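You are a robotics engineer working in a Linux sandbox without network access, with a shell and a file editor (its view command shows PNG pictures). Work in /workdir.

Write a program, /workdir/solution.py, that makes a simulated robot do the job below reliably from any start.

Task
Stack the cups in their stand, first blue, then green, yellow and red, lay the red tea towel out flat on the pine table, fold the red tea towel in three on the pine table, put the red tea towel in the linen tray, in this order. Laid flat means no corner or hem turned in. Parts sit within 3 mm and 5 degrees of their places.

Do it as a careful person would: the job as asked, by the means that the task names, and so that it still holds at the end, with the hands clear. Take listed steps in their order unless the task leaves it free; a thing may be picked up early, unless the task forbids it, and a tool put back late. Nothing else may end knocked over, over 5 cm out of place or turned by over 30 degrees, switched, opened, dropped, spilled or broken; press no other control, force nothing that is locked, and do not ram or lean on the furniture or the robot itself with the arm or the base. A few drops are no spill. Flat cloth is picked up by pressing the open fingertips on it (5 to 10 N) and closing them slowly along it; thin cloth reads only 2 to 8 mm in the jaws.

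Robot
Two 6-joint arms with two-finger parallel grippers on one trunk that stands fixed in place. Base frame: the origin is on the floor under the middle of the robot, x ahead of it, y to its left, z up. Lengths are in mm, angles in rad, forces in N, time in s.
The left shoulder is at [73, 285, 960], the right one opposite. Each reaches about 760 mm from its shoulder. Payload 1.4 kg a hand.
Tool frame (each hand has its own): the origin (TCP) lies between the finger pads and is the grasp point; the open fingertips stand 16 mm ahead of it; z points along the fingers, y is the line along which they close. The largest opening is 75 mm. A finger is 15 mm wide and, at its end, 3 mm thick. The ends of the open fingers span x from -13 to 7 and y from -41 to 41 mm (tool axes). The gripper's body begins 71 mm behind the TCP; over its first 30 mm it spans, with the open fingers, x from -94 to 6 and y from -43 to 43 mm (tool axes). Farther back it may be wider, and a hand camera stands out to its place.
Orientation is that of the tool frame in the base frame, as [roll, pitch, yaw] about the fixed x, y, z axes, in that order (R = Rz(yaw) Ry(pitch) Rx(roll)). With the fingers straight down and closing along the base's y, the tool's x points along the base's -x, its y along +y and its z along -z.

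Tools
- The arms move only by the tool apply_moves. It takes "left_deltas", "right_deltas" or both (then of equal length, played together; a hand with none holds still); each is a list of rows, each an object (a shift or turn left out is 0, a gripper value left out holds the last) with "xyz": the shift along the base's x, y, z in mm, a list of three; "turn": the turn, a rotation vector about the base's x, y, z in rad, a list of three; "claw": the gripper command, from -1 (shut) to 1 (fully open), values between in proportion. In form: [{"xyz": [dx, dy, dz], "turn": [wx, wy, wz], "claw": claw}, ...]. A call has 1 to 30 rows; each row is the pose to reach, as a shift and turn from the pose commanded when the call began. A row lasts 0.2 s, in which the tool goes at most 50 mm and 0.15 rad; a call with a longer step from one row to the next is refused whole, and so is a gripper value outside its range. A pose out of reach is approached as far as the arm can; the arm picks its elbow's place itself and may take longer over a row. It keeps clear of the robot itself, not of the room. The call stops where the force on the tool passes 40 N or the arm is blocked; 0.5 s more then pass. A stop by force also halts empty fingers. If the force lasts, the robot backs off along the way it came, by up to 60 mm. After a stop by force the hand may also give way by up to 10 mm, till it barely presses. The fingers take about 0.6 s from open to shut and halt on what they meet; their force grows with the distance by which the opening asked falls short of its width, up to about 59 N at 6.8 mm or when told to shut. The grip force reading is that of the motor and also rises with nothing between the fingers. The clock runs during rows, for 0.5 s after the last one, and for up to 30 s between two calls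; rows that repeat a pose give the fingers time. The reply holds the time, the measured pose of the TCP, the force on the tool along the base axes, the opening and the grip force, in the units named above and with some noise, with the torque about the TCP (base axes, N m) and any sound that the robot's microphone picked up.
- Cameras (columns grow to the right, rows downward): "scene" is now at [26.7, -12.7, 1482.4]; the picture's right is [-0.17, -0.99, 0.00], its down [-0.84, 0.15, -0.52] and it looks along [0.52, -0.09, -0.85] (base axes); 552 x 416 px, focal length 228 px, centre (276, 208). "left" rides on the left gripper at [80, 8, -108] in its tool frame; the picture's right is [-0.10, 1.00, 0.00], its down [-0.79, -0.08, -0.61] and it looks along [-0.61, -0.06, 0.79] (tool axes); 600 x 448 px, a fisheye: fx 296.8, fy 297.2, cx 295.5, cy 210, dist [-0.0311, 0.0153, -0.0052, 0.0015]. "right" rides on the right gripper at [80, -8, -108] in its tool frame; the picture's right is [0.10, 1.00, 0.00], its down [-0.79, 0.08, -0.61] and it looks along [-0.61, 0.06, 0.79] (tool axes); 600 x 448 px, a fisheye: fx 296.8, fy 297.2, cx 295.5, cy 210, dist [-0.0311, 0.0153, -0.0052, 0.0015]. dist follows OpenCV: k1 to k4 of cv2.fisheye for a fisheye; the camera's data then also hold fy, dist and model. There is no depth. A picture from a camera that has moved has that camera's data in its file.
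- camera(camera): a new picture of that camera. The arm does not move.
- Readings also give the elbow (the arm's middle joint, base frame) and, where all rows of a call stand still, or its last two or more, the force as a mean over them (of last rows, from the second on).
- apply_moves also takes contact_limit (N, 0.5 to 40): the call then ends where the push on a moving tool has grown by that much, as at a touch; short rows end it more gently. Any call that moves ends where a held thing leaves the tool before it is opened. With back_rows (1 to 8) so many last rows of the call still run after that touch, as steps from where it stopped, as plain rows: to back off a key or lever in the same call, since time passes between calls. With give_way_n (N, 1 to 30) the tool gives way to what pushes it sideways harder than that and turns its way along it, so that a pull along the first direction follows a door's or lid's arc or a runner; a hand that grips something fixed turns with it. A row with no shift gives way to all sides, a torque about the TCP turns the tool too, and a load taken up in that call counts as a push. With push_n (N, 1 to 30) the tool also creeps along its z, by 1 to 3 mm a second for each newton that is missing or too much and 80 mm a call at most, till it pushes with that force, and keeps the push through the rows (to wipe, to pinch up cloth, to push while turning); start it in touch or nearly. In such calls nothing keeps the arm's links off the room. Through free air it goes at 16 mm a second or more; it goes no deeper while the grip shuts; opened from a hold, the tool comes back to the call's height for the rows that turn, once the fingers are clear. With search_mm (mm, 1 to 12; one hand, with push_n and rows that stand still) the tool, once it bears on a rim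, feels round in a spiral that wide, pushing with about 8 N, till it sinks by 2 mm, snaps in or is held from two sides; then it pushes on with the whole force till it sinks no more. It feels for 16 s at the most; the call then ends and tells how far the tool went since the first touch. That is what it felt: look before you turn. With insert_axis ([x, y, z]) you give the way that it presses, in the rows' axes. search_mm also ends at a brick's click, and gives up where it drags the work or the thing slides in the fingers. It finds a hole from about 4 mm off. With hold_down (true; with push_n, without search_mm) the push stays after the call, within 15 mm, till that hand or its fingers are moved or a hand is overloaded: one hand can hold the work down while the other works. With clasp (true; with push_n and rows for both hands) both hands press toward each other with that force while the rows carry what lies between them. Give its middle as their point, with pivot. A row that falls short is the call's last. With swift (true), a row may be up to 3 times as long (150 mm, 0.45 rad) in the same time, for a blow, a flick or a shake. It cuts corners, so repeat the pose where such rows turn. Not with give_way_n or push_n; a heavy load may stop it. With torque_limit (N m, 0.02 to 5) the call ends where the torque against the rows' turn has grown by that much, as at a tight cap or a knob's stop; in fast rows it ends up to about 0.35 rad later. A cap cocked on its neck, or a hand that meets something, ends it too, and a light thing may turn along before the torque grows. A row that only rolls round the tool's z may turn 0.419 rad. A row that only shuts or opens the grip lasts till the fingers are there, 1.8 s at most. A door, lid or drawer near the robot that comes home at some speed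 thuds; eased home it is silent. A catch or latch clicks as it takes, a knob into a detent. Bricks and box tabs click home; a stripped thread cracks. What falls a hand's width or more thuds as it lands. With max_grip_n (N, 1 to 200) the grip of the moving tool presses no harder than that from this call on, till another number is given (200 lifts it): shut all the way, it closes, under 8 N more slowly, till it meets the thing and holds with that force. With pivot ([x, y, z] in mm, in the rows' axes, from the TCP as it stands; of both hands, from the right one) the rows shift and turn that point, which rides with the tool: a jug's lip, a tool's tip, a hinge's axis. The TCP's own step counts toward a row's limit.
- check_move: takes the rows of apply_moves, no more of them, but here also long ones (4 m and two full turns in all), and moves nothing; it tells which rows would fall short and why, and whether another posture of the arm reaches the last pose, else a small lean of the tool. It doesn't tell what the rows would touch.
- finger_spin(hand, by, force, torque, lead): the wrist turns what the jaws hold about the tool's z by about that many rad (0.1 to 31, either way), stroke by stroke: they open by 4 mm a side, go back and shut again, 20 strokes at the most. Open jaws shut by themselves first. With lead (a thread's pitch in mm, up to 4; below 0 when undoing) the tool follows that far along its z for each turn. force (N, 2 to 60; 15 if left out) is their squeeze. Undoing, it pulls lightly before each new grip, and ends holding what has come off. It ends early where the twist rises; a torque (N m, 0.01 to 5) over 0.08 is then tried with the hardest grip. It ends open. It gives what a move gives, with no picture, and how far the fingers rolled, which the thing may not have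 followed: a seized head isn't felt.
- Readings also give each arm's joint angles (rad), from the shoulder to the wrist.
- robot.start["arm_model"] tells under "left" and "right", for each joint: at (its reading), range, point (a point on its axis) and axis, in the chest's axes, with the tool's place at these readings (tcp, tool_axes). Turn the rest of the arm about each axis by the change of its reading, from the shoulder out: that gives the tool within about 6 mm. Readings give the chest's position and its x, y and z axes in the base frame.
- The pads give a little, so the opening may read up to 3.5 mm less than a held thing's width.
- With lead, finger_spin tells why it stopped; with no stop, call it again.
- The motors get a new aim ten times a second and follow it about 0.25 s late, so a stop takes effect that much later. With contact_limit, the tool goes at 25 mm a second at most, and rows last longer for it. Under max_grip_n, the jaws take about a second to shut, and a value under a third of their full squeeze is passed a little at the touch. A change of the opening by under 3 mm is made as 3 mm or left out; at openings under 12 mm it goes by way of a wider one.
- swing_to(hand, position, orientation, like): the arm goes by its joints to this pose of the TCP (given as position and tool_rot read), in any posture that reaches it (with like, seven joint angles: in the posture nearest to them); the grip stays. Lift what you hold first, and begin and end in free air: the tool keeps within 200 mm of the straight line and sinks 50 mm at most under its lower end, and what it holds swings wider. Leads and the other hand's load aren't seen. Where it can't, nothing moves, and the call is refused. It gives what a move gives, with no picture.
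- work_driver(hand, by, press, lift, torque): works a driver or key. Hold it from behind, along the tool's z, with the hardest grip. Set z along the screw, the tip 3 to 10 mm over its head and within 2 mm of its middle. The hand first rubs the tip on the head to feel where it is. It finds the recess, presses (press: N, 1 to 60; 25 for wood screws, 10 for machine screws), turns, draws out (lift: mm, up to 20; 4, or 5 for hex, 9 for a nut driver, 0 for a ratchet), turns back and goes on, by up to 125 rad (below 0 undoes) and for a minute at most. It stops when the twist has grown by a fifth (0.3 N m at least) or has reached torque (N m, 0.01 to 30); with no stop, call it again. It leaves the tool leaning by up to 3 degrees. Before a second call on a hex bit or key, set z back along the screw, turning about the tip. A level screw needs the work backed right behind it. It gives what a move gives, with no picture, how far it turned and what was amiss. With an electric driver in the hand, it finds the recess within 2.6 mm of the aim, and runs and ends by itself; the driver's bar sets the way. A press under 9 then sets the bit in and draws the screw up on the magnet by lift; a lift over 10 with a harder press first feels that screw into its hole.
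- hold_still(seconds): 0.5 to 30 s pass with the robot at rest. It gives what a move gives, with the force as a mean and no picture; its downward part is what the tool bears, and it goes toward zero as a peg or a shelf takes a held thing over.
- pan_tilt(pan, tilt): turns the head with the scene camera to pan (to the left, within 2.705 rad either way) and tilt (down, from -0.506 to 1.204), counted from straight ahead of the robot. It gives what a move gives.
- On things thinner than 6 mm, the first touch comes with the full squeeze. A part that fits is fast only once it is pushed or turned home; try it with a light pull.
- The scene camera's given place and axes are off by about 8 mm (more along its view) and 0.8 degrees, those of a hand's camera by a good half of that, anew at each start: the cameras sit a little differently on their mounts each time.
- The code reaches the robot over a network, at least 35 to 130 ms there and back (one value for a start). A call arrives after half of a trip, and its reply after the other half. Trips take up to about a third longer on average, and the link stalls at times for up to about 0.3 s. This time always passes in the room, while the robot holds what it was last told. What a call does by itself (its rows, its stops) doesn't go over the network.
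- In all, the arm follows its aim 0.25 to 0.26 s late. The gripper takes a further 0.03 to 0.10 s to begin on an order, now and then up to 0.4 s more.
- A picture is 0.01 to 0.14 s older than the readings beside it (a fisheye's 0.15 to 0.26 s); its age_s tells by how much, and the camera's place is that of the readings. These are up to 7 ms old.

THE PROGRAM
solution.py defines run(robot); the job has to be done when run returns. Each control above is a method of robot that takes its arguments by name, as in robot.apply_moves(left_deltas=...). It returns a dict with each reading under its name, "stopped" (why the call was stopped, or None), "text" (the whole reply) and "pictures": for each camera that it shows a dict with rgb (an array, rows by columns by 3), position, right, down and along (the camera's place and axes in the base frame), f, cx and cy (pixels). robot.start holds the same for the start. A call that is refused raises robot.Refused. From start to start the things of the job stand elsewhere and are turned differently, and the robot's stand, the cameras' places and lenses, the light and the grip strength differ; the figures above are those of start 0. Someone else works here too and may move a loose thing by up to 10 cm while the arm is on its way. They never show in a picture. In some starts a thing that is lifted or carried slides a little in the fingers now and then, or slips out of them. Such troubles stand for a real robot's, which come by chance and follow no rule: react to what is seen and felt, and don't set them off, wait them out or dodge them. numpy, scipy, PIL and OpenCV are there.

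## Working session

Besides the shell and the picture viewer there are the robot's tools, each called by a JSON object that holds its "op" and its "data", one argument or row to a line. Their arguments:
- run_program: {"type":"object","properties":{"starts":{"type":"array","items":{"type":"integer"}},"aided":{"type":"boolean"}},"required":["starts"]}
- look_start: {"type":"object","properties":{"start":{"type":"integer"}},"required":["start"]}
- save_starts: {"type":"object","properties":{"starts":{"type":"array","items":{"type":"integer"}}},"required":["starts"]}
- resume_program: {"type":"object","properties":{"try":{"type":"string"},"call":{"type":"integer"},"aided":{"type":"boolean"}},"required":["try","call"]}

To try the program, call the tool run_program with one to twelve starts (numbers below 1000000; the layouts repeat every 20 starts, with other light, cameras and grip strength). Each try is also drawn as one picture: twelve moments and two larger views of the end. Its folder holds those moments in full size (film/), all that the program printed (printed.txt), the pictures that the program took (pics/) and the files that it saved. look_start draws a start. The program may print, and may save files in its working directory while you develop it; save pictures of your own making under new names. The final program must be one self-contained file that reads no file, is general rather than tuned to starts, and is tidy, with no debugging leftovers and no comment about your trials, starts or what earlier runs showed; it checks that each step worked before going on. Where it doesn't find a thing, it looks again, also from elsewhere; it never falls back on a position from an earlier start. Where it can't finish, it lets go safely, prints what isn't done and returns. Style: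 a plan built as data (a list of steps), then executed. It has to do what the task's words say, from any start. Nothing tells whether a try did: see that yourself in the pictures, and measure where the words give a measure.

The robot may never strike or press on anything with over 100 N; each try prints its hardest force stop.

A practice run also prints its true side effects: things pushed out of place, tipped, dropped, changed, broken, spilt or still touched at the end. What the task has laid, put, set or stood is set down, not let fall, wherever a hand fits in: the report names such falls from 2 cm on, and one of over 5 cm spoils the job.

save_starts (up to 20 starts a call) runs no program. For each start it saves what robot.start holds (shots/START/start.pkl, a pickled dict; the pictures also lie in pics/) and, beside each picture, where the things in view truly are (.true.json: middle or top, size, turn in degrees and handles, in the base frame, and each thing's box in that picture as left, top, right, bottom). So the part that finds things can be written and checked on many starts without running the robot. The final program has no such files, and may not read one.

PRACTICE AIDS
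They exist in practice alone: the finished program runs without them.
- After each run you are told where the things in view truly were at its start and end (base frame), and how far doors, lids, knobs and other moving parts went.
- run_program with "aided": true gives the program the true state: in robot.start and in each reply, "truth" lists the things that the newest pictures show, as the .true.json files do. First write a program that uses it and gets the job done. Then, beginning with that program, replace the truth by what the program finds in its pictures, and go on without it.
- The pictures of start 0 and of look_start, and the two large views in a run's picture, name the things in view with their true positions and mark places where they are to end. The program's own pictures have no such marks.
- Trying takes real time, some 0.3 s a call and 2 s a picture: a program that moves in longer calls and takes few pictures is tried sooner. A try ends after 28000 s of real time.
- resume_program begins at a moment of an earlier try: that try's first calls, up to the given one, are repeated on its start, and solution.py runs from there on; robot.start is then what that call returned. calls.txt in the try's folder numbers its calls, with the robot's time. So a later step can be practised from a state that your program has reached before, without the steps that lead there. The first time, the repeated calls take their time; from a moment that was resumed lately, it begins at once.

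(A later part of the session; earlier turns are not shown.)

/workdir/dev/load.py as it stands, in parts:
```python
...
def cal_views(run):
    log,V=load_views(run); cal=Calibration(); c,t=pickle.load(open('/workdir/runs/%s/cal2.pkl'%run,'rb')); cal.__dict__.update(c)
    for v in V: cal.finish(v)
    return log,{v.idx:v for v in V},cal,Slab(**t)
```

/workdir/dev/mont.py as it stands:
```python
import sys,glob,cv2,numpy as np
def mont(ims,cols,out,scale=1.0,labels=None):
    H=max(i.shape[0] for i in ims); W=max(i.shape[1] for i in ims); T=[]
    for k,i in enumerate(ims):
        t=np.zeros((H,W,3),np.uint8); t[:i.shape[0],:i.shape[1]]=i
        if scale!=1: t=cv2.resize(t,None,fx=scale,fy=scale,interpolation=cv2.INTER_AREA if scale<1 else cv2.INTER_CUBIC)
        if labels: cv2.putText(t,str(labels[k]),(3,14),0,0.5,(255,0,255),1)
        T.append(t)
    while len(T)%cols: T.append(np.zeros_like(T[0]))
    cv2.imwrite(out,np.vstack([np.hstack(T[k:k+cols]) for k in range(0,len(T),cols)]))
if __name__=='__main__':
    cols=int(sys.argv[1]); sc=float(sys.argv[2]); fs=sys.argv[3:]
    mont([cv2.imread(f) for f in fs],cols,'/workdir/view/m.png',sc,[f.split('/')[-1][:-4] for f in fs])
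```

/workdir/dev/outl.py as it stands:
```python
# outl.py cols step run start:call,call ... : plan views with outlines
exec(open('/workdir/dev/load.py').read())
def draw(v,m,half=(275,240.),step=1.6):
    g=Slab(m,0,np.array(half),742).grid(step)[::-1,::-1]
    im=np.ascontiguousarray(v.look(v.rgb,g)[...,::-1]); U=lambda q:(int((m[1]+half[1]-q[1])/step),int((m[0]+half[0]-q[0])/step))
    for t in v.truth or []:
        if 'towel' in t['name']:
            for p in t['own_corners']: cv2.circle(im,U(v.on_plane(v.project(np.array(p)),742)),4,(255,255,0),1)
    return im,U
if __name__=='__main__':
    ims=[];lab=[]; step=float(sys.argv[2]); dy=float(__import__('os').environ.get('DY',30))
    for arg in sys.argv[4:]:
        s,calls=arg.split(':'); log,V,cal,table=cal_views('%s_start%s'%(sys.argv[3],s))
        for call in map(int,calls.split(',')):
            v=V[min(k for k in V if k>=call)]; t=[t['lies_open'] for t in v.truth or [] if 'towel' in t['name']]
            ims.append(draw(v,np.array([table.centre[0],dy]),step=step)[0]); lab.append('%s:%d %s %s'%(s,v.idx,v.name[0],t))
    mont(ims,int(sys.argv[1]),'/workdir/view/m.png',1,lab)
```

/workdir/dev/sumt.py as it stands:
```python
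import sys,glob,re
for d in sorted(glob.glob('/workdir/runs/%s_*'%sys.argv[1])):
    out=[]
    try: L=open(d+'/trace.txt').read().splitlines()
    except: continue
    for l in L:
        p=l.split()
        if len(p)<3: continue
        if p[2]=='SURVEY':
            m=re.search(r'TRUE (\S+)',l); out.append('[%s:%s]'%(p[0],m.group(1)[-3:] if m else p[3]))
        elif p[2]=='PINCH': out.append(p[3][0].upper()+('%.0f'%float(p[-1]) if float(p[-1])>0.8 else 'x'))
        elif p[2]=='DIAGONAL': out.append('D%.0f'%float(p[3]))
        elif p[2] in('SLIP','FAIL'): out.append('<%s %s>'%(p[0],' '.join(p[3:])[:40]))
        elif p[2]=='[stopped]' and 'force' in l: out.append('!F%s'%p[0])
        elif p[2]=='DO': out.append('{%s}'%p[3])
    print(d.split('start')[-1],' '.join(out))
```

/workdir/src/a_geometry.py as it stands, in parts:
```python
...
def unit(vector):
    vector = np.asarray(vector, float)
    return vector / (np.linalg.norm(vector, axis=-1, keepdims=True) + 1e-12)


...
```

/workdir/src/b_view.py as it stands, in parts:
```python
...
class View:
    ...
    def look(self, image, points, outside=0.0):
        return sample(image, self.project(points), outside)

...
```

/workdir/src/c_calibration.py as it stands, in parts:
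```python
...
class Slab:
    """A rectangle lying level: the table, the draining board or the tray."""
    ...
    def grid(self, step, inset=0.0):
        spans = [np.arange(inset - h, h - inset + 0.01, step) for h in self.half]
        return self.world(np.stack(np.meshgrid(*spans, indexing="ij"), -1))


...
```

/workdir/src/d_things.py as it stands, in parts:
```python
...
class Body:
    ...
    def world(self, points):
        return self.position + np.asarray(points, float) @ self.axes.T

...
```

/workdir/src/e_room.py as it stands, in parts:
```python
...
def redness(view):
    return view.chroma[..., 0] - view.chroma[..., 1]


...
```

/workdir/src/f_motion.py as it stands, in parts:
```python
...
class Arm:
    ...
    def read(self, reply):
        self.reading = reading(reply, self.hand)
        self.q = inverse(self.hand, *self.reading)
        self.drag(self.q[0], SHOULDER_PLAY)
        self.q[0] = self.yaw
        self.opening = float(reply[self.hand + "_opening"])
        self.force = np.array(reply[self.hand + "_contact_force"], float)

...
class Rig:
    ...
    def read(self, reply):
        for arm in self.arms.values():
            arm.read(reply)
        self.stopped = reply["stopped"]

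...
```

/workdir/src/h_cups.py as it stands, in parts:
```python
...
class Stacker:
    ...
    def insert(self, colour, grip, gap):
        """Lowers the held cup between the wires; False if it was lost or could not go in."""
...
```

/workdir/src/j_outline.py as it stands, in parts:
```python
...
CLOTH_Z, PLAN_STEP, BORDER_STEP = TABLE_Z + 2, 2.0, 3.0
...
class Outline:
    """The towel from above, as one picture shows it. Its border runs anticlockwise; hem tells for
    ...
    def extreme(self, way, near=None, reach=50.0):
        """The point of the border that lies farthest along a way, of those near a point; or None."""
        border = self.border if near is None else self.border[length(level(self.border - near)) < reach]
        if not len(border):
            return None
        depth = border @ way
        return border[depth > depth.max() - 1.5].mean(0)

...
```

```bash
cd /workdir; python3 dev/sumt.py 022; DY=110 python3 dev/outl.py 7 2.0 022 29:69,110 3:69,109,128,136,178 56:73,117,152 1:68,90,157,213 12:27,70,91,132,176,195; cat dev/load.py dev/pics.py dev/plan.py
```

```text
1 [27:.19] L4 !F37 [40:.20] R3 [50:.22] L3 D404 [68:.44] !F76 L2 R2 [90:.66] Lx R2 <104 the towel is not where it was> [112:.45] L7 !F123 [127:.41] Rx Rx R2 [157:.29] L2 D366 [174:.29] R4 D381 [192:.16] L3 D365 <207 no two opposite corners were found> [213:.21] L6 !F222 [226:.18] R4 [237:.16] L4 D302 [252:.20] R3 D413 [270:.41] L2 R2 <288 the towel does not lie flat>
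12 [27:.22] L2 [39:.21] R3 [49:.20] L2 D489 [70:.40] L9 R2 !F86 [91:.52] L2 [103:.25] R2 [113:.22] L2 <123 the towel slipped> [132:.29] L3 [144:.32] R2 [154:.33] L2 D524 [176:.56] L3 R2 [195:.74] L2 R3 <215 the towel slipped> <220 the towel does not lie flat>
28 [27:.19] L4 [39:.20] R2 [50:.32] L9 D417 [68:.58] L3 R3 [91:.76] L2 R2 [114:.98] L2 R2 [139:.80] L2 R3 [163:.95] Lx L2 [183:.25] R3 [194:.23] L2 D519 <215 the towel does not lie flat>
29 [27:.21] L5 [39:.22] R3 [49:.29] L2 D472 [69:.56] L2 [81:.38] R2 [91:.31] L4 D445 [110:.52] L2 R2 [134:.87] L2 R3 [158:.99] Lx R3 Lx L3 [195:.79] [201:.58] L2 R2 [225:.25] L6 [242:.32]
3 [27:.21] L4 [39:.27] R3 [49:.18] L3 D460 [69:.43] L2 [81:.37] R2 [91:.32] L2 D418 [109:.51] L2 R4 [128:.75] <131 the towel is not where it was> [136:.75] L2 [148:.30] R3 [158:.30] L3 D459 [178:.53] Lx L2 [198:.27] R3 [208:.24] L2 D492 <228 the towel does not lie flat>
35 [27:.22] L4 [39:.28] R3 [49:.25] L2 D445 [68:.38] L3 R2 [92:.90] L2 R2 [115:.96] L2 R2 [142:.89] L2 R2 [166:.98] L2 [178:.26] R3 [188:.30] L3 D471 <207 the towel does not lie flat>
52 [27:.22] L3
54 [27:.19] L4 [39:.29] R3 [49:.26] L2 D435 [68:.45] L2 R3 [90:.68] L2 R2 [113:.93] L8 R3 [139:.97] L3 R2 [156:.80] [162:.57] L3 R2 [183:.28] L4 [200:.27]
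56 [27:.21] L4 [39:.22] R3 [49:.20] L1 D537 [73:.33] L4 [85:.24] R1 [96:.37] L2 D488 [117:.58] L2 !F128 Rx R2 [152:.83] <152 the right hand cannot reach [ 588. -138.> [158:.83] L2 [170:.29] R2 [180:.25] L2 D520 [202:.54] L2 R3 <224 the towel does not lie flat>
63 
65 [27:.24] L4 [39:.17] R7 [49:.19] L6 D359 [66:.23] R2 D408 [84:.60] L3 R2 [101:.81] L2 R2 [120:.98] L2 R2 [141:.91] !F147 L2 R3 [161:.97] !F164 L2 [175:.24] R4 [185:.13] L3 D336 [202:.23] R4 D358 [219:.19] L3 D360 <233 no two opposite corners were found> <238 the towel does not lie flat>
75 [27:.22] L4 [39:.27] R3 [49:.29] L2 D520 [71:.47] L2 R3 [89:.69] L2 R2 [106:.98] L2 R2 !F123 [131:.88] L2 R2 [148:.90] L2 [160:.25] R4 [171:.13] L2 D204 [190:.25] R2 D381 [208:.26] L5 D403 <225 the towel does not lie flat>
import glob,sys
sys.path.insert(0,'/workdir/dev')
for _f in sorted(glob.glob('/workdir/src/*.py')): exec(compile(open(_f).read(),_f,'exec'))
import pickle,json,time
from mont import mont
np.set_printoptions(precision=2,suppress=True,linewidth=200)
def read_pose(r,h): return np.array(r[h+'_position'],float),Rotation.from_euler('xyz',r[h+'_tool_rot']).as_matrix()
def dots(im,px,col=(255,255,0),s=1,o=(0,0),r=1):
    for u in (np.asarray(px).reshape(-1,2)-o+.5)*s-.5:
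        if np.all(np.abs(u)<5000): cv2.circle(im,tuple(np.round(u*8).astype(int)),int(r*8),col,-1,cv2.LINE_AA,3)
def crop(v,c,w,s):
    x,y=np.clip(np.round(c),0,[599,447]).astype(int); im=cv2.copyMakeBorder(v.rgb[...,::-1],w,w+60,w,w+60,0)[y:y+2*w,x:x+2*w]
    return cv2.resize(im,None,fx=s,fy=s,interpolation=cv2.INTER_CUBIC),(x-w,y-w)
def load_views(run):
    """all pictures of a logged run as uncalibrated Views (with .truth, .idx)"""
    log=pickle.load(open('/workdir/runs/%s/log.pkl'%run,'rb')); last=log[0][2]; V=[]
    for i,(n,kw,r) in enumerate(log):
        if i==0: cal=Calibration(); arms={h:Arm(h,r,cal) for h in HANDS}
        if 'left_position' in r:
            for h in HANDS:
                a=arms[h]
                for row in kw.get(h+'_deltas',[]): a.drag(inverse(h,a.aim[0]+row['xyz'],rot(row['turn'])@a.aim[1])[0],JOINT_FRICTION[0])
                if kw.get(h+'_deltas'): a.aim=(a.aim[0]+row['xyz'],rot(row['turn'])@a.aim[1])
                a.read(r)
                if n=='swing_to' and kw['hand']==h: a.aim=a.reading
            last=r
        for name,p in r.get('pictures',{}).items():
            v=View(name,p,arms.get(name))
            v.truth=r.get('truth'); v.idx=i; v.last=last; V.append(v)
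    return log,V
def truth_of(V,name):
    for v in V:
        t=[t for t in v.truth or [] if name in t['name']]
        if t: return t
def cal_views(run):
    log,V=load_views(run); cal=Calibration(); c,t=pickle.load(open('/workdir/runs/%s/cal2.pkl'%run,'rb')); cal.__dict__.update(c)
    for v in V: cal.finish(v)
    return log,{v.idx:v for v in V},cal,Slab(**t)
# pics.py run cols scale [first last] : montage of the program's pictures (scene ones cropped and enlarged)
import sys,glob,cv2
sys.path.insert(0,'/workdir/dev')
from mont import mont
run=sys.argv[1]; cols=int(sys.argv[2]); sc=float(sys.argv[3]); fs=sorted(glob.glob('/workdir/runs/%s*/pics/*.png'%run))
if len(sys.argv)>4: fs=fs[int(sys.argv[4]):int(sys.argv[5]) if len(sys.argv)>5 and sys.argv[5]!='-' else None]
if len(sys.argv)>6: fs=[f for f in fs if sys.argv[6] in f]
ims=[]
for f in fs:
    im=cv2.imread(f)
    if 'scene' in f: im=cv2.resize(im[60:284,126:426],None,fx=2,fy=2,interpolation=cv2.INTER_CUBIC)
    ims.append(im)
mont(ims,cols,'/workdir/view/m.png',sc,[f.split('/')[-1][:-4] for f in fs]); print(len(fs))
# plan.py cols step run:call ... : plan views of the lane
exec(open('/workdir/dev/load.py').read())
ims=[];lab=[];cache={}; step=float(sys.argv[2])
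for arg in sys.argv[3:]:
    run,call=arg.split(':'); call=int(call)
    if run not in cache: cache[run]=cal_views(run)
    log,V,cal,table=cache[run]; v=V[min(k for k in V if k>=call)]
    m=np.array([table.centre[0],50]); g=Slab(m,0,np.array([270,280.]),742).grid(step)[::-1,::-1]
    im=np.ascontiguousarray(v.look(v.rgb,g)[...,::-1]); U=lambda q:(int((m[1]+280-q[1])/step),int((m[0]+270-q[0])/step))
    for t in v.truth or []:
        if 'towel' in t['name']:
            for p in t['own_corners']: cv2.circle(im,U(v.on_plane(v.project(np.array(p)),742)),4,(255,255,0),1)
    ims.append(im); lab.append('%s:%d %s'%(run[9:],v.idx,v.name))
mont(ims,int(sys.argv[1]),'/workdir/view/m.png',1,lab)
```

View /workdir/view/m.png

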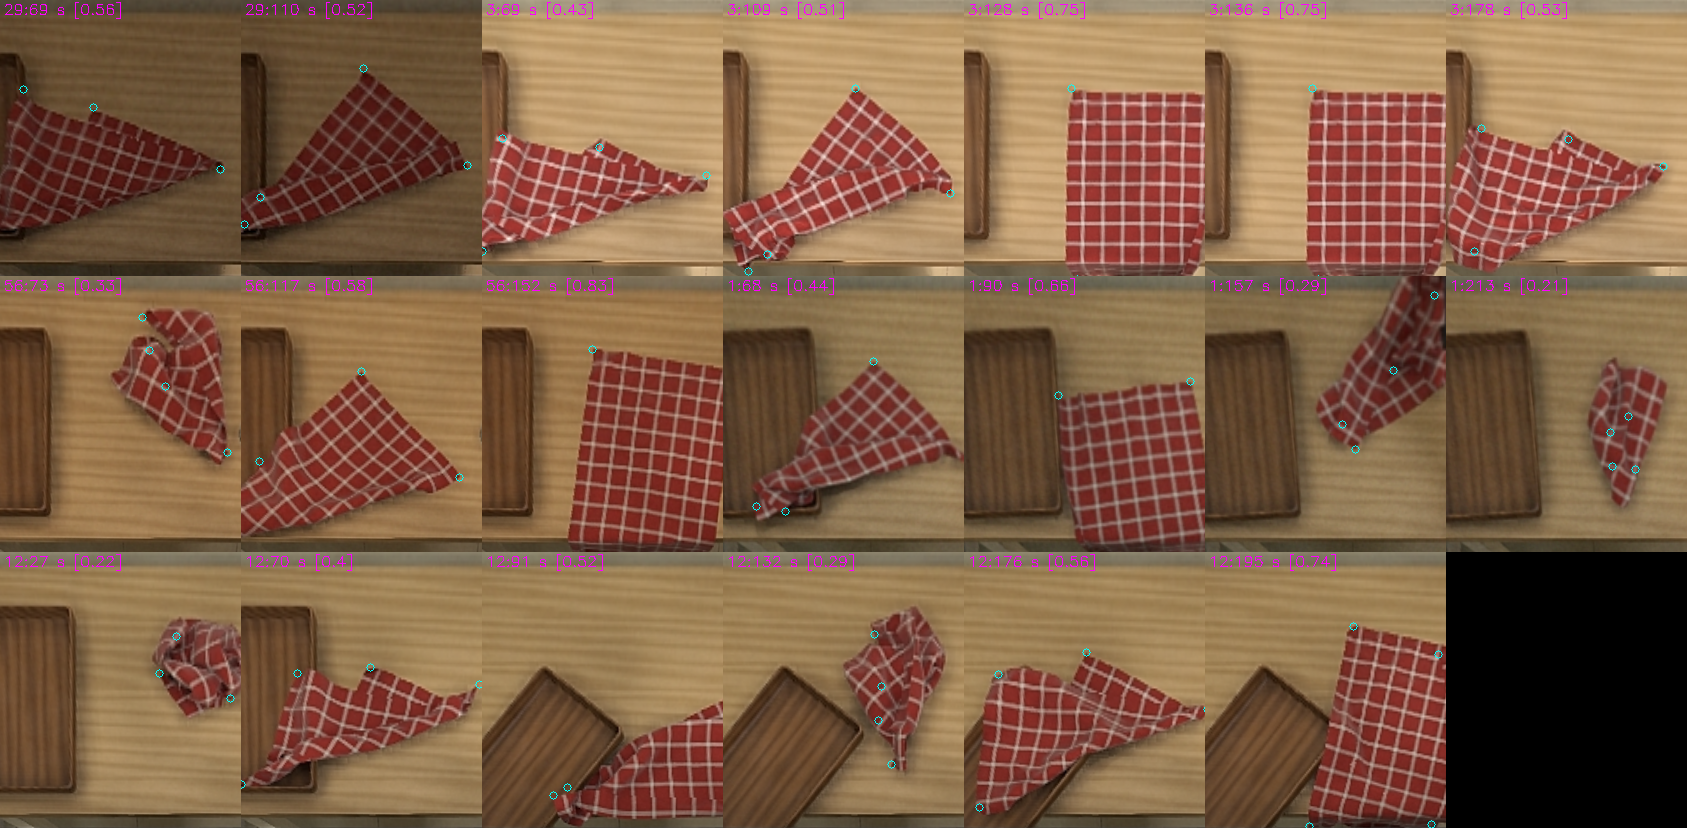

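```bash
cd /workdir; ls runs/022_start29/pics | tail -22 | tr '\n' ' '; ls runs/022_start29/film; python3 - <<'E'
import json,glob,numpy as np
for s in range(20):
    f=glob.glob('shots/%d/pics/*scene*.true.json'%s)[0]; T=json.load(open(f))
    T=T if isinstance(T,list) else T.get('things',T)
    d={t['name']:t for t in T}
    g=lambda k:[v for n,v in d.items() if k in n]
    P=lambda t:np.array(t.get('middle',t.get('top')))[:2]
    tab=P(g('pine')[0])
    print(s,tab.round(),'stand',(P(g('stand')[0])-tab).round(),'board',(P(g('board')[0])-tab).round(),'tray',(P(g('tray')[0])-tab).round(),'towel',(P(g('towel')[0])-tab).round())
E
python3 - <<'E'
import sys,glob,cv2
sys.path.insert(0,'/workdir/dev')
from mont import mont
ims=[];lab=[]
for r in('022_start29','022_start54'):
    fs=sorted(glob.glob('/workdir/runs/%s/pics/*.png'%r))[-4:]
    for f in fs:
        im=cv2.imread(f)
        if 'scene' in f: im=cv2.resize(im[70:294,96:396],None,fx=2,fy=2,interpolation=cv2.INTER_CUBIC)
        ims.append(im); lab.append(f.split('/')[-1])
mont(ims,4,'/workdir/view/m.png',0.75,lab)
E
```

```text
198_right.json 198_right.png 208_left.json 208_left.png 217_left.json 217_left.png 229_scene.json 229_scene.png 236_scene.json 236_scene.png 240_left.json 240_left.png 246_right.json 246_right.png 261_scene.json 261_scene.png 263_left.json 263_left.png 270_scene.json 270_scene.png 278_scene.json 278_scene.png 00_0s.png
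01_45s.png
02_73s.png
03_109s.png
04_132s.png
05_184s.png
06_230s.png
07_297s.png
08_355s.png
09_476s.png
10_522s.png
11_568s.pngTraceback (most recent call last):
  File "<stdin>", line 9, in <module>
  File "<stdin>", line 7, in <lambda>
IndexError: too many indices for array: array is 0-dimensional, but 1 were indexed
```

View /workdir/view/m.png

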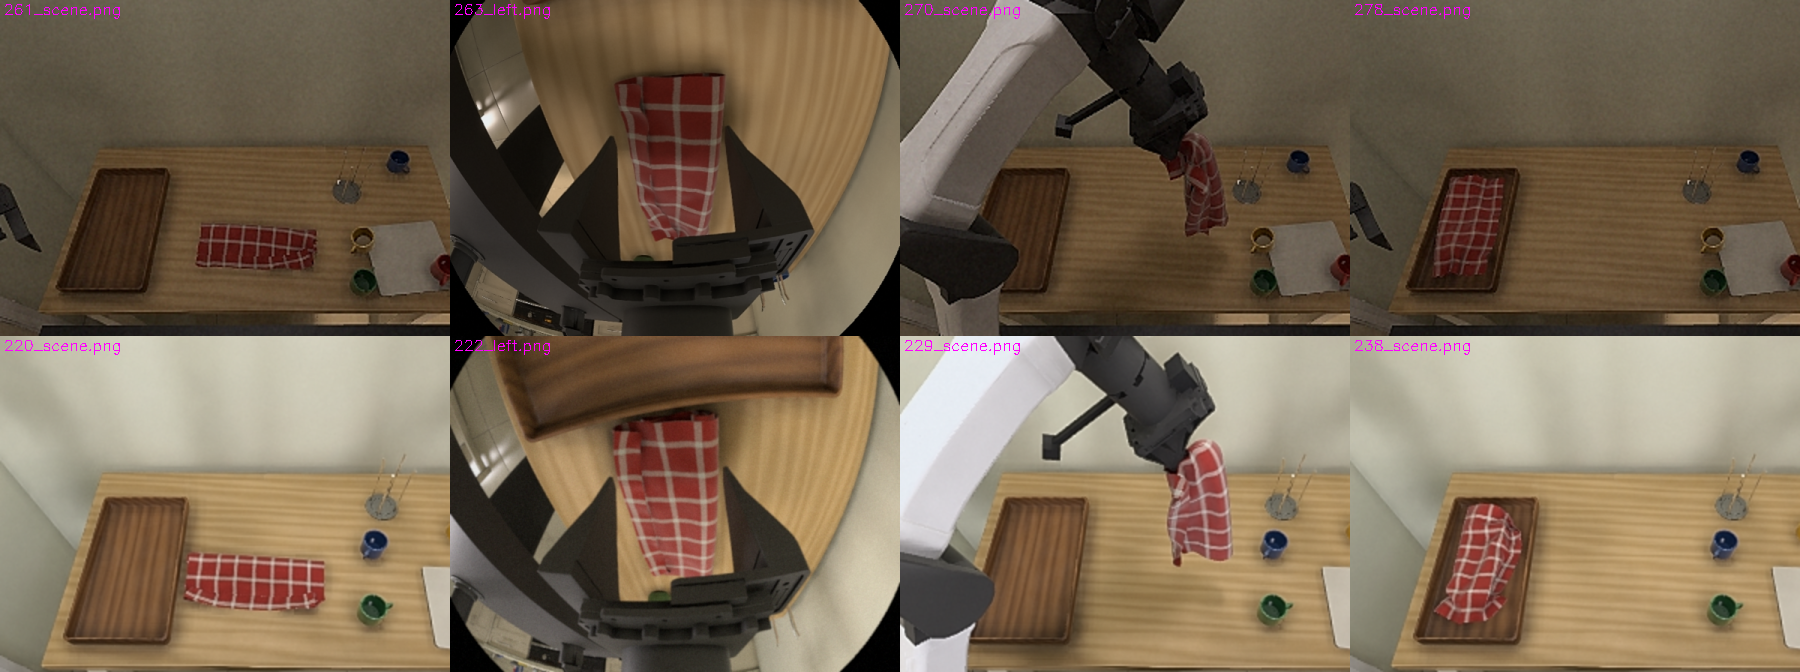

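```bash
cd /workdir; python3 - <<'E'
import json,glob,numpy as np
for s in range(20):
    f=glob.glob('shots/%d/pics/*scene*.true.json'%s)[0]; T=json.load(open(f))
    if s==0: print(str(T)[:1800])
E
```

```text
{'time_s': 0.0, 'things': [{'name': 'wire cup stand', 'centre': [656.0, -487.0, 815.0], 'size': [80.0, 80.0, 151.0], 'yaw': 39.0, 'tilt': 0, 'foot_top_z': [740.0, 891.0], 'box': [344, 131, 373, 170]}, {'name': 'stacking cup', 'centre': [338.0, -213.0, 763.0], 'size': [74.0, 54.0, 46.0], 'yaw': 86.0, 'tilt': 0, 'foot_top_z': [740.0, 786.0], 'box': [304, 226, 325, 244]}, {'name': 'stacking cup', 'centre': [354.0, -429.0, 771.0], 'size': [74.0, 54.0, 46.0], 'yaw': -179.0, 'tilt': 0, 'foot_top_z': [748.0, 794.0], 'box': [360, 209, 379, 229]}, {'name': 'stacking cup', 'centre': [563.0, -304.0, 763.0], 'size': [74.0, 54.0, 46.0], 'yaw': -60.0, 'tilt': 0, 'foot_top_z': [740.0, 786.0], 'box': [312, 175, 327, 192]}, {'name': 'stacking cup', 'centre': [480.0, -477.0, 771.0], 'size': [74.0, 54.0, 46.0], 'yaw': -153.0, 'tilt': 0, 'foot_top_z': [748.0, 794.0], 'box': [359, 181, 377, 197]}, {'name': 'red tea towel', 'centre': [451.0, -102.0, 758.0], 'corners': [[410.0, -202.0, 754.0], [517.0, -193.0, 741.0], [514.0, -12.0, 743.0], [377.0, -35.0, 750.0]], 'top_z': 801.0, 'own_corners': [[479.0, -13.0, 745.0], [389.0, -134.0, 741.0], [410.0, -197.0, 757.0], [550.0, -56.0, 742.0]], 'lies_open': 0.22, 'box': [258, 192, 305, 236]}, {'name': 'pine table', 'top': [514.0, -120.0, 740.0], 'size': [1010.0, 489.0], 'yaw': -90.0}, {'name': 'linen tray', 'top': [480.0, 245.0, 746.0], 'size': [188.0, 338.0], 'yaw': -90.0}, {'name': 'draining board', 'centre': [419.0, -491.0, 744.0], 'size': [190.0, 180.0, 8.0], 'yaw': -99.0, 'tilt': 0, 'foot_top_z': [740.0, 748.0], 'box': [347, 188, 407, 228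]}, {'name': 'linen tray', 'centre': [480.0, 245.0, 757.0], 'size': [200.0, 350.0, 35.0], 'yaw': -90.0, 'tilt': 0, 'foot_top_z': [740.0, 775.0], 'box': [148, 201, 213, 275]}]}
```

```bash
cd /workdir; python3 - <<'E'
import json,glob,numpy as np
for s in range(20):
    f=glob.glob('shots/%d/pics/*scene*.true.json'%s)[0]; T=json.load(open(f))['things']
    g=lambda k:[v for v in T if k in v['name']]
    P=lambda t:np.array(t.get('centre',t.get('top')))[:2]
    tab=P(g('pine')[0])
    print(s,tab.round(),'stand',(P(g('stand')[0])-tab).round(),'board',(P(g('board')[0])-tab).round() if g('board') else None,'tray',(P(g('tray')[0])-tab).round(),'towel',(P(g('towel')[0])-tab).round())
E
grep -n "stopped" runs/022_start{1,12,56,65,75}/trace.txt | cut -c1-210
```

```text
0 [ 514. -120.] stand [ 142. -367.] board [ -95. -371.] tray [-34. 365.] towel [-63.  18.]
1 [ 514. -120.] stand [  70. -172.] board [-115. -369.] tray [-34. 365.] towel [-61.   9.]
runs/022_start1/trace.txt:7:37 83s [stopped] stopped in row 6 (left hand): the force on the tool passed its limit at 40 N (the readings are from after the stop); the commanded pose is now the mea
runs/022_start1/trace.txt:30:76 175s [stopped] stopped in row 5 (left hand): the force on the tool passed its limit at 40 N (the readings are from after the stop); the commanded pose is now the mea
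runs/022_start1/trace.txt:50:123 307s [stopped] stopped in row 1 (left hand): the force on the tool passed its limit at 40 N (the readings are from after the stop); the commanded pose is now the mea
runs/022_start1/trace.txt:97:222 540s [stopped] stopped in row 1 (left hand): the force on the tool passed its limit at 40 N (the readings are from after the stop); the commanded pose is now the mea
runs/022_start12/trace.txt:38:86 206s [stopped] stopped in row 1 (left hand): the force on the tool passed its limit at 40 N (the readings are from after the stop); the commanded pose is now the mea
runs/022_start12/trace.txt:54:121 304s [stopped] stopped in row 19 (left hand): the held thing left the tool; the commanded pose is now the measured one
runs/022_start56/trace.txt:16:56 111s [stopped] stopped in row 4 (left hand): the held thing left the tool; the commanded pose is now the measured one
runs/022_start56/trace.txt:59:128 291s [stopped] stopped in row 4 (right hand): the force on the tool passed its limit at 40 N (the readings are from after the stop); the commanded pose is now the me
runs/022_start65/trace.txt:66:147 339s [stopped] stopped in row 5 (left hand): the force on the tool passed its limit at 40 N (the readings are from after the stop); the commanded pose is now the mea
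runs/022_start65/trace.txt:75:164 394s [stopped] stopped in row 1 (left hand): the force on the tool passed its limit at 40 N (the readings are from after the stop); the commanded pose is now the mea
runs/022_start75/trace.txt:58:120 297s [stopped] stopped in row 30 (left hand): the arm was blocked; the commanded pose is now the measured one
runs/022_start75/trace.txt:59:123 304s [stopped] stopped in row 22 (left hand): the force on the tool passed its limit at 40 N (the readings are from after the stop); the commanded pose is now the meTraceback (most recent call last):
  File "<stdin>", line 6, in <module>
IndexError: list index out of range
```

```bash
cd /workdir; python3 - <<'E'
import json,glob,numpy as np
for s in range(20):
    T=sum([json.load(open(f))['things'] for f in glob.glob('shots/%d/pics/*.true.json'%s)],[])
    g=lambda k:[v for v in T if k in v['name']]
    P=lambda t:np.array(t.get('centre',t.get('top')))[:2]
    tab=P(g('pine')[0]); Q=lambda k:(P(g(k)[0])-tab).round() if g(k) else None
    print(s,tab.round(),'stand',Q('stand'),'board',Q('board'),'tray',Q('tray'),'towel',Q('towel'))
E
python3 - <<'E'
exec(open('/workdir/dev/load.py').read())
for run,calls in (('022_start1',(35,36,37,75,76,122,123)),('022_start56',(127,128)),('022_start65',(146,147,163,164)),('022_start75',(119,120,122,123))):
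    log=pickle.load(open('runs/%s/log.pkl'%run,'rb'))
    for c in calls:
        n,kw,r=log[c]
        h='right' if run.endswith('56') else 'left'
        if h+'_position' in r: print(run,c,n,len(kw.get(h+'_deltas',[])),np.round(kw[h+'_deltas'][-1]['xyz']) if h+'_deltas' in kw else '',np.round(r[h+'_position']),np.round(r[h+'_contact_force']),r[h+'_opening'],r[h+'_elbow'])
E
```

```text
0 [ 514. -120.] stand [ 142. -367.] board [ -95. -371.] tray [-34. 365.] towel [-63.  18.]
1 [ 514. -120.] stand [  70. -172.] board [-115. -369.] tray [-34. 365.] towel [-61.   9.]
022_start1 35 apply_moves 25 [ 332.  240. -344.] [638. 116. 843.] [-15.   4.  -0.] 4.4 [313.2, 218.1, 1055.0]
022_start1 36 apply_moves 2 [0. 0. 0.] [610. 124. 798.] [-28.   8.  -5.] 40.0 [314.8, 217.8, 1049.8]
022_start1 37 apply_moves 6 [-0. -3. 99.] [614. 121. 890.] [ 3. -2.  0.] 40.3 [299.0, 220.0, 1085.0]
022_start1 75 apply_moves 2 [-14. -18.  -7.] [580.   7. 781.] [-8.  5. 16.] 2.0 [301.1, 165.9, 1026.9]
022_start1 76 apply_moves 5 [ 40. -24. 100.] [558.  18. 775.] [ 3. -1.  0.] 2.0 [296.8, 166.9, 1039.0]
022_start1 122 apply_moves 25 [ 332.  218. -342.] [618. 119. 825.] [-32.  10.  -7.] 7.5 [313.9, 216.9, 1053.0]
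022_start1 123 apply_moves 2 [0. 0. 0.] [609. 120. 802.] [ 3. -1. -1.] 19.6 [315.0, 215.2, 1048.0]
022_start56 127 apply_moves 5 [ -7.  -2. -52.] [446. -41. 820.] [-1.  2. 18.] 38.5 [225.0, -209.0, 1163.0]
022_start56 128 apply_moves 4 [-16. -17. -32.] [455. -37. 785.] [ 1. -0. -2.] 38.1 [236.2, -199.9, 1151.0]
022_start65 146 apply_moves 6 [ -3.   1. -47.] [635. 105. 791.] [-6.  2.  1.] 46.1 [320.9, 213.0, 1028.0]
022_start65 147 apply_moves 5 [-42.  10. -63.] [616. 107. 762.] [ 7. -3.  1.] 46.1 [322.9, 210.0, 1017.9]
022_start65 163 swing_to 0  [452. -27. 781.] [-26.  21.  -5.] 75.0 [274.8, 128.8, 1028.9]
022_start65 164 apply_moves 4 [-35.  24.  -5.] [443. -20. 764.] [ 6. -4. -2.] 75.0 [277.0, 128.0, 1022.0]
022_start75 119 apply_moves 5 [-4. 11.  2.] [ 590.  134. 1249.] [ 2. -1.  3.] 2.2 [251.8, 230.2, 1149.0]
022_start75 120 apply_moves 30 [-158.  -11. -314.] [540.  93. 918.] [-1.  1. -1.] 2.2 [316.0, 203.0, 1034.0]
022_start75 122 swing_to 0  [542.  92. 925.] [ 4. -2.  3.] 2.2 [314.0, 204.2, 1041.0]
022_start75 123 apply_moves 22 [-310.   44. -160.] [455.  40. 761.] [-4.  2.  1.] 2.2 [310.0, 165.8, 954.0]Traceback (most recent call last):
  File "<stdin>", line 6, in <module>
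IndexError: list index out of range
```

```bash
cd /workdir; python3 - <<'E'
import json,glob,numpy as np
for s in range(20):
    T=sum([json.load(open(f))['things'] for f in glob.glob('shots/%d/pics/*.true.json'%s)],[])
    g=lambda k:[v for v in T if k in v['name']]
    P=lambda t:np.array(t.get('centre',t.get('top')))[:2]
    tab=P(g('table')[0]) if g('table') else P(g('tray')[0])-[-35,365]; Q=lambda k:(P(g(k)[0])-tab).round() if g(k) else None
    print(s,tab.round(),'stand',Q('stand'),'board',Q('board'),'tray',Q('tray'),'towel',Q('towel'))
E
```

```text
0 [ 514. -120.] stand [ 142. -367.] board [ -95. -371.] tray [-34. 365.] towel [-63.  18.]
1 [ 514. -120.] stand [  70. -172.] board [-115. -369.] tray [-34. 365.] towel [-61.   9.]
2 [515. -20.] stand [  -8. -163.] board [-130. -387.] tray [-35. 365.] towel [-20. -33.]
3 [515.  30.] stand [  70. -243.] board [-130. -378.] tray [-35. 365.] towel [-50.  16.]
4 [514. -20.] stand [ 139. -319.] board [-126. -357.] tray [-34. 365.] towel [-38.   8.]
5 [465. -70.] stand [ 118. -210.] board [-107. -256.] tray [-35. 365.] towel [ 17. -31.]
6 [514. -20.] stand [ 135. -248.] board [-120. -372.] tray [-34. 365.] towel [-59.  64.]
7 [465.  30.] stand [ 154. -346.] board [-120. -355.] tray [-35. 365.] towel [-24. -33.]
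8 [ 514. -120.] stand [  34. -207.] board [ -47. -374.] tray [-34. 365.] towel [-38.  10.]
9 [465.  30.] stand [  74. -237.] board [-121. -363.] tray [-35. 365.] towel [-22. -64.]
10 [465.  30.] stand [ 143. -249.] board [-129. -363.] tray [-35. 365.] towel [ 2. 10.]
11 [515.  80.] stand [ 160. -180.] board [ -97. -368.] tray [-35. 365.] towel [-35.  53.]
12 [464. -70.] stand [ 127. -335.] board [-120. -355.] tray [-34. 365.] towel [34.  7.]
13 [565. -20.] stand [  48. -218.] board [-120. -355.] tray [-35. 365.] towel [-48.  30.]
14 [464. -70.] stand [ 137. -205.] board [-125. -356.] tray [-34. 365.] towel [33. -9.]
15 [464. -70.] stand [ 134. -331.] board [-114. -364.] tray [-34. 365.] towel [-12.  26.]
16 [515. -20.] stand [  12. -180.] board [-115. -367.] tray [-35. 365.] towel [  7. -19.]
17 [ 515. -120.] stand [  57. -246.] board [-120. -355.] tray [-35. 365.] towel [  3. -39.]
18 [464. -70.] stand [ 135. -176.] board [-133. -362.] tray [-34. 365.] towel [-31.  40.]
19 [565.  30.] stand [ 158. -177.] board [-125. -303.] tray [-35. 365.] towel [ -2. -45.]
```

```bash
cd /workdir; for s in 1 12 28 29 3 35 54 56 65 75; do awk -v s=$s '/pressed/{p=$0} /pinched/{q=$0} /PINCH/{ if ($NF<0.8) {print s": "$0; print "   "p; print "   "q}}' runs/022_start$s/trace.txt; done | cut -c1-260; grep -h pressed runs/022_start{29,35,75}/trace.txt | cut -c1-230 | head -24
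```

```text
1: 100 243s PINCH left 46.0 10.0 True roll 14 lean 25 0.0
   98 236s pressed pos [605.3 124.2 797. ] err [ 26.6  -8.8 -10.9] rot [-1.8 -5.7  0.4] F [-1.   1.9 15.7] open 46.0 pos [557.9 -76.4 761.4] err [-0.2  0.8 -1.8] rot [0.2 0.  0. ] F [ 0.1 -0.4 12.5] open 45.8
   99 240s pinched pos [557.5 137.6 753. ] err [-23.8  22.7 -10.4] rot [5.2 5.1 2.3] F [ 0.2  2.6 19.6] open 0.0 pos [555.4 -67.2 762.3] err [  0.7 -12.8  -1.1] rot [-2.3  0.1 -0.5] F [ 4.3 -0.5  9.1] open 2.0
1: 134 328s PINCH right 46.0 10.0 False roll 47 lean 1 0.0
   132 325s pressed pos [252.8  -5.6 767.8] err [-1.5 -1.1  5.8] rot [-0.2  0.2  0.3] F [-0.7 -1.1  1.3] open 46.0
   133 326s pinched pos [252.7  -6.1 766.8] err [-1.7 -1.6  4.8] rot [-0.2  0.3  0.3] F [-0.2 -0.4  1.3] open 0.0
1: 143 341s PINCH right 54.0 11.0 False roll 47 lean 2 0.0
   141 338s pressed pos [249.5  -4.6 767.1] err [-4.1 -2.7  5.1] rot [0.1 0.2 0.2] F [-0.3  0.   1. ] open 53.9
   142 339s pinched pos [249.2  -4.8 765.3] err [-4.4 -2.9  3.3] rot [0.  0.3 0. ] F [-0.3 -1.   0.9] open 0.0
28: 169 401s PINCH left 50.0 2.0 False roll -3 lean 3 0.0
   167 398s pressed pos [473.6  15.5 763.8] err [ 0.2 -0.4  1.5] rot [-0.1 -0.1  0.1] F [-1.3  0.6  0.5] open 49.5
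   168 399s pinched pos [474.3  15.1 764.2] err [ 1.  -0.8  1.9] rot [-0.2 -0.2 -0.1] F [-5.3  2.7  0.2] open 0.0
29: 165 409s PINCH left 46.0 10.0 True roll -32 lean 3 0.0
   163 406s pressed pos [258.7 176.9 767.4] err [-2.1  0.9  5.4] rot [ 0.2  0.4 -0.2] F [-1.2 -1.1  1.1] open 46.0
   164 407s pinched pos [266.4 153.1 766.8] err [6.4 0.1 4.8] rot [ 0.  -1.1 -0.5] F [-1.   2.1  1.6] open 0.0
29: 180 430s PINCH left 54.0 11.0 True roll -37 lean 3 0.0
   178 427s pressed pos [248.  154.6 765.3] err [ 0.1 -0.9  3.2] rot [-0.3 -0.3  0. ] F [-2.1  1.   1.3] open 54.0
   179 428s pinched pos [246.7 128.3 764.3] err [-0.3 -0.2  2.1] rot [-0.2 -0.1 -0.1] F [-1.1  2.7  0.9] open 0.0
3: 184 446s PINCH left 50.0 2.0 False roll 16 lean 0 0.3
   182 439s pressed pos [392.2 231.8 764.1] err [-3.2  0.2  2.1] rot [-0.   0.4  0.2] F [0.8 0.8 2.8] open 50.0
   183 444s pinched pos [391.1 229.8 764. ] err [-4.4 -1.9  2. ] rot [-0.8  0.7  0.2] F [-1.  -1.1  5.1] open 0.3
56: 131 296s PINCH right 38.0 10.0 False roll 77 lean 0 0.0
   129 292s pressed pos [456.7 -35.7 782.5] err [-0.6  0.7 -0.6] rot [0.1 0.1 0.1] F [-1.9 -2.1  0.4] open 38.1
   130 294s pinched pos [457.  -36.  782.7] err [-0.3  0.5 -0.5] rot [ 0.  -0.   0.1] F [0.6 0.5 1.1] open 0.0
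31 55s pressed pos [450.8 -32.  767.9] err [-1.3  0.3  5.3] rot [-0.   0.4  0.1] F [0.3 0.  2.3] open 50.0
44 94s pressed pos [409.5 140.8 765. ] err [-3.2 -1.6  1.5] rot [-0.2  0.7  0.1] F [ 1.4  0.4 10.8] open 45.9
54 125s pressed pos [353.1 149.2 761.5] err [-1.6 -0.1 -0.5] rot [-0.1  0.3 -0.2] F [ 0.8  0.  11.8] open 45.8
73 171s pressed pos [396.4 237.  761.5] err [-1.4  0.1 -0.5] rot [-0.1 -0.1  0. ] F [-0.4 -0.8  3.5] open 50.0
86 210s pressed pos [346.9  -9.8 763.2] err [ 0.2 -0.3  1.2] rot [-0.   0.2  0. ] F [-0.8 -1.2 11.5] open 45.4
96 240s pressed pos [365.8 177.5 761. ] err [-1.  -0.2 -1. ] rot [-0.   0.1 -0.3] F [ 0.8  0.1 12.5] open 46.1
115 292s pressed pos [556.3  85.8 758.3] err [-5.6  1.6 -4.9] rot [ 0.5  1.4 -0.1] F [0.7 0.9 9.3] open 46.0
121 300s pressed pos [412.9 -82.  761.5] err [ 0.3 -0.8 -0.5] rot [-0.4  0.3 -0.1] F [ 2.5  1.4 14. ] open 45.9
139 348s pressed pos [591.2 141.6 757.8] err [-5.6  1.2 -5.6] rot [0.3 1.4 0.2] F [-5.4  1.3  7.5] open 46.0
145 357s pressed pos [589.9 -97.9 761.2] err [-3.4 -1.2 -2.2] rot [ 0.   1.1 -0.2] F [1.  0.  5.9] open 45.9
163 406s pressed pos [258.7 176.9 767.4] err [-2.1  0.9  5.4] rot [ 0.2  0.4 -0.2] F [-1.2 -1.1  1.1] open 46.0
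169 414s pressed pos [251.1 -69.6 764.2] err [-0.6 -0.8  2.2] rot [-0.1  0.2  0.1] F [-0.7 -0.7  6.5] open 45.5
178 427s pressed pos [248.  154.6 765.3] err [ 0.1 -0.9  3.2] rot [-0.3 -0.3  0. ] F [-2.1  1.   1.3] open 54.0
187 441s pressed pos [244.8 144.7 764.6] err [-3.8  4.   2.5] rot [ 0.5  0.  -0. ] F [-0.8 -0.9  1.1] open 62.0
208 490s pressed pos [586.1 157.6 756.9] err [-4.6  6.4 -6.4] rot [2.  0.6 1.2] F [ 3.3 -0.1 17.1] open 45.9
214 499s pressed pos [549.8 -63.2 761.3] err [-13.   17.6  -2.1] rot [-0.4  0.9 -0. ] F [ 3.4  1.2 13. ] open 45.9
230 534s pressed pos [374.  166.5 761.7] err [-1.5 -2.3 -0.3] rot [-0.4  0.2 -0.3] F [ 0.5 -0.7 13.6] open 63.8
31 53s pressed pos [468.1 -55.4 767. ] err [ 3.4 -1.2  3.9] rot [-0.7 -0.8  0.5] F [-5.3  5.2  1.2] open 50.0
44 87s pressed pos [348.8  49.2 766.5] err [-0.7 -1.7  4.5] rot [-0.   0.8  0.1] F [-4.5 -5.4 13.8] open 45.9
54 113s pressed pos [440.8  57.  759.1] err [-4.3  1.  -4.4] rot [ 0.3  0.8 -0.2] F [-1.4  2.2  9.1] open 45.9
73 154s pressed pos [487.7 113.9 758.4] err [-2.3  0.7 -3.6] rot [ 0.4  0.3 -0.1] F [-2.1  1.1  9.2] open 45.9
79 161s pressed pos [ 406.5 -111.1  763. ] err [ 0.6 -0.1  1. ] rot [0.  0.5 0.2] F [-3.2 -1.7 11.4] open 45.6
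97 209s pressed pos [574.1 155.  756. ] err [-2.3 -0.5 -6.8] rot [0.3 1.4 0.4] F [ 1.7 -0.8  9. ] open 45.6
103 218s pressed pos [610.3 -75.5 761.8] err [-0.4  2.7 -1.7] rot [ 1.  -0.1 -0.1] F [ 4.3  1.6 10.8] open 45.6
```

```bash
cd /workdir; sed -n '/^128 /,/^136 /p' runs/022_start3/trace.txt | cut -c1-200; sed -n '/^90 /,/^112 /p' runs/022_start1/trace.txt | cut -c1-200; python3 - <<'E'
exec(open('/workdir/dev/load.py').read())
ims=[];lab=[]
for run,cs in(('022_start3',(128,130,131)),('022_start1',(92,104)),('022_start56',(117,))):
    log,V,cal,table=cal_views(run)
    for c in cs:
        if c in V: ims.append(cv2.resize(V[c].rgb[...,::-1],(600,448))); lab.append('%s %d %s'%(run,c,V[c].name))
mont(ims,3,'/workdir/view/m.png',0.8,lab)
E
```

```text
128 298s SURVEY 0.77 [374. 296.] 66.3 TRUE 0.75 top 760 [[256,140,634],[596,132,758],[591,-146,757],[231,-66,657]] sides [362 278 382 209]
128 298s end 0.0 [599.9 128.9 742. ] [ 594.6 -148.3  742. ] 277.18
130 303s sharpen left [599.9 128.9 742. ] [6.3 4.5 0. ]
131 303s SLIP the towel is not where it was
136 317s SURVEY 0.77 [374. 296.] 66.31 TRUE 0.75 top 760 [[256,140,634],[596,132,758],[591,-146,757],[231,-66,657]] sides [362 278 382 209]
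90 211s SURVEY 0.68 [355.2 288.5] 93.88 TRUE 0.66 top 756 [[252,-168,616],[575,-103,741],[539,159,753],[228,82,591]] sides [352 265 359 252]
90 211s end 0.0 [538.1 158.7 742. ] [ 567.5 -100.   742. ] 260.41
94 220s sharpen left [538.1 158.7 742. ] [48.3 -0.6  0. ]
95 220s sharpen right [ 567.5 -100.   742. ] [5.4 0.3 0. ]
98 236s pressed pos [605.3 124.2 797. ] err [ 26.6  -8.8 -10.9] rot [-1.8 -5.7  0.4] F [-1.   1.9 15.7] open 46.0 pos [557.9 -76.4 761.4] err [-0.2  0.8 -1.8] rot [0.2 0.  0. ] F [ 0.1 -0.4 12.5] open
99 240s pinched pos [557.5 137.6 753. ] err [-23.8  22.7 -10.4] rot [5.2 5.1 2.3] F [ 0.2  2.6 19.6] open 0.0 pos [555.4 -67.2 762.3] err [  0.7 -12.8  -1.1] rot [-2.3  0.1 -0.5] F [ 4.3 -0.5  9.1] op
100 243s PINCH left 46.0 10.0 True roll 14 lean 25 0.0
100 243s PINCH right 46.0 10.0 True roll 22 lean 18 2.0
104 255s SLIP the towel is not where it was
112 279s SURVEY 0.46 [236.4 406.8] 163.29 TRUE 0.45 top 758 [[252,-158,601],[392,-3,744],[532,165,741],[231,89,586]] sides [253 219 347 248]
```

View /workdir/view/m.png

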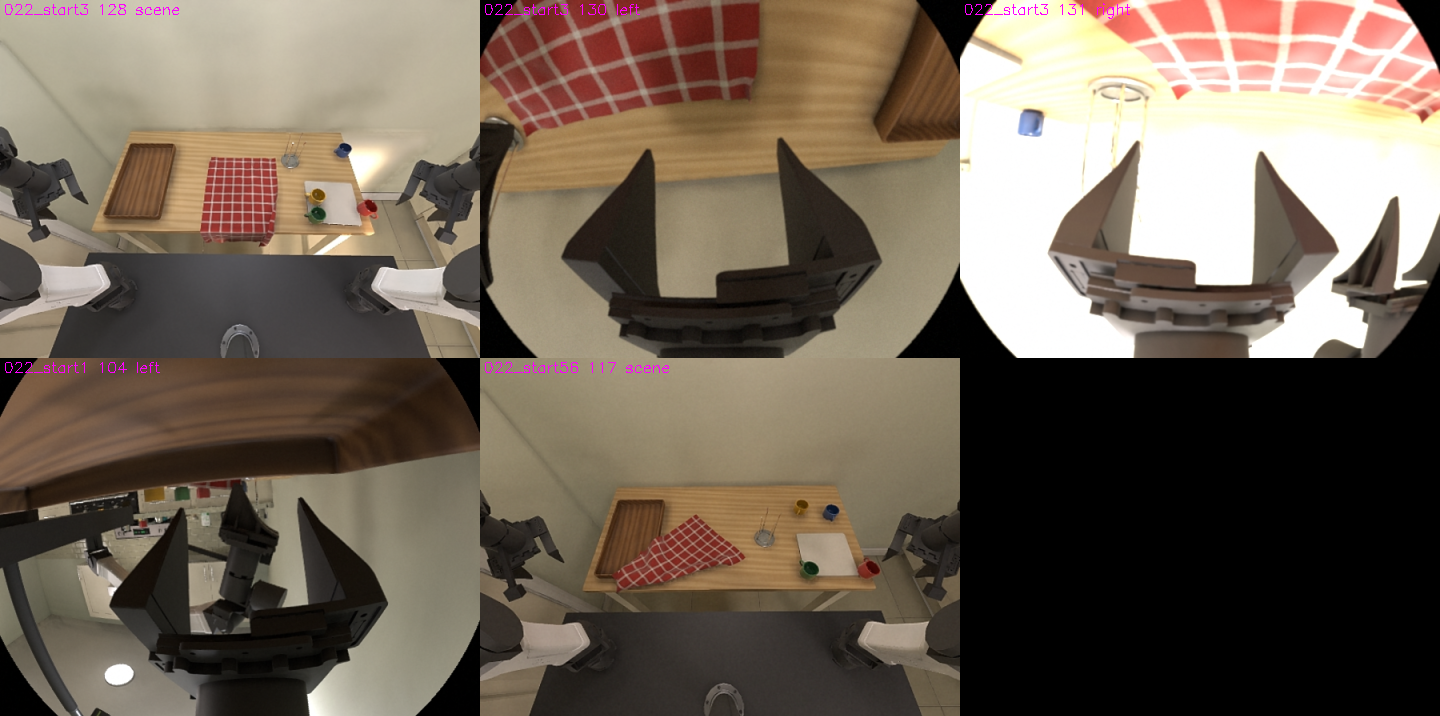

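```bash
cd /workdir; python3 - <<'E'
exec(open('/workdir/dev/load.py').read())
log,V,cal,table=cal_views('022_start3'); v=V[131]; print(cal.tint)
area=Slab(np.array([594.6,-148.3]),0.,np.array([76.,76.]),CLOTH_Z); g=area.grid(2.)
o=Outline(v,area); print(o.size)
ims=[v.look(v.rgb,g)[...,::-1],np.dstack([np.clip(v.look(redness(v).astype(np.float32),g)*200+50,0,255).astype(np.uint8)]*3),np.dstack([(o.seen*255).astype(np.uint8)]*3)]
if o.mask is not None: ims.append(np.dstack([(o.mask*255).astype(np.uint8)]*3)); print(o.extreme(unit([1,-1,0]),area.world([0,0])))
mont([np.ascontiguousarray(i[::-1,::-1]) for i in ims],4,'/workdir/view/m.png',3)
import pickle; st=pickle.load(open('runs/022_start3/states.pkl','rb'))[131]; print(st['room']['cups']['red'])
E
```

```text
{'scene': array([-0.02, -0.05], dtype=float32), 'left': array([0.  , 0.01], dtype=float32), 'right': array([0., 0.], dtype=float32)}
0.012592592592592593
None
('Body', {'position': array([ 348.96, -464.84,  741.14]), 'axes': array([[-0.87,  0.5 , -0.01],
       [-0.5 , -0.86, -0.12],
       [-0.07, -0.1 ,  0.99]]), 'match': 0.9833333333333333})
```

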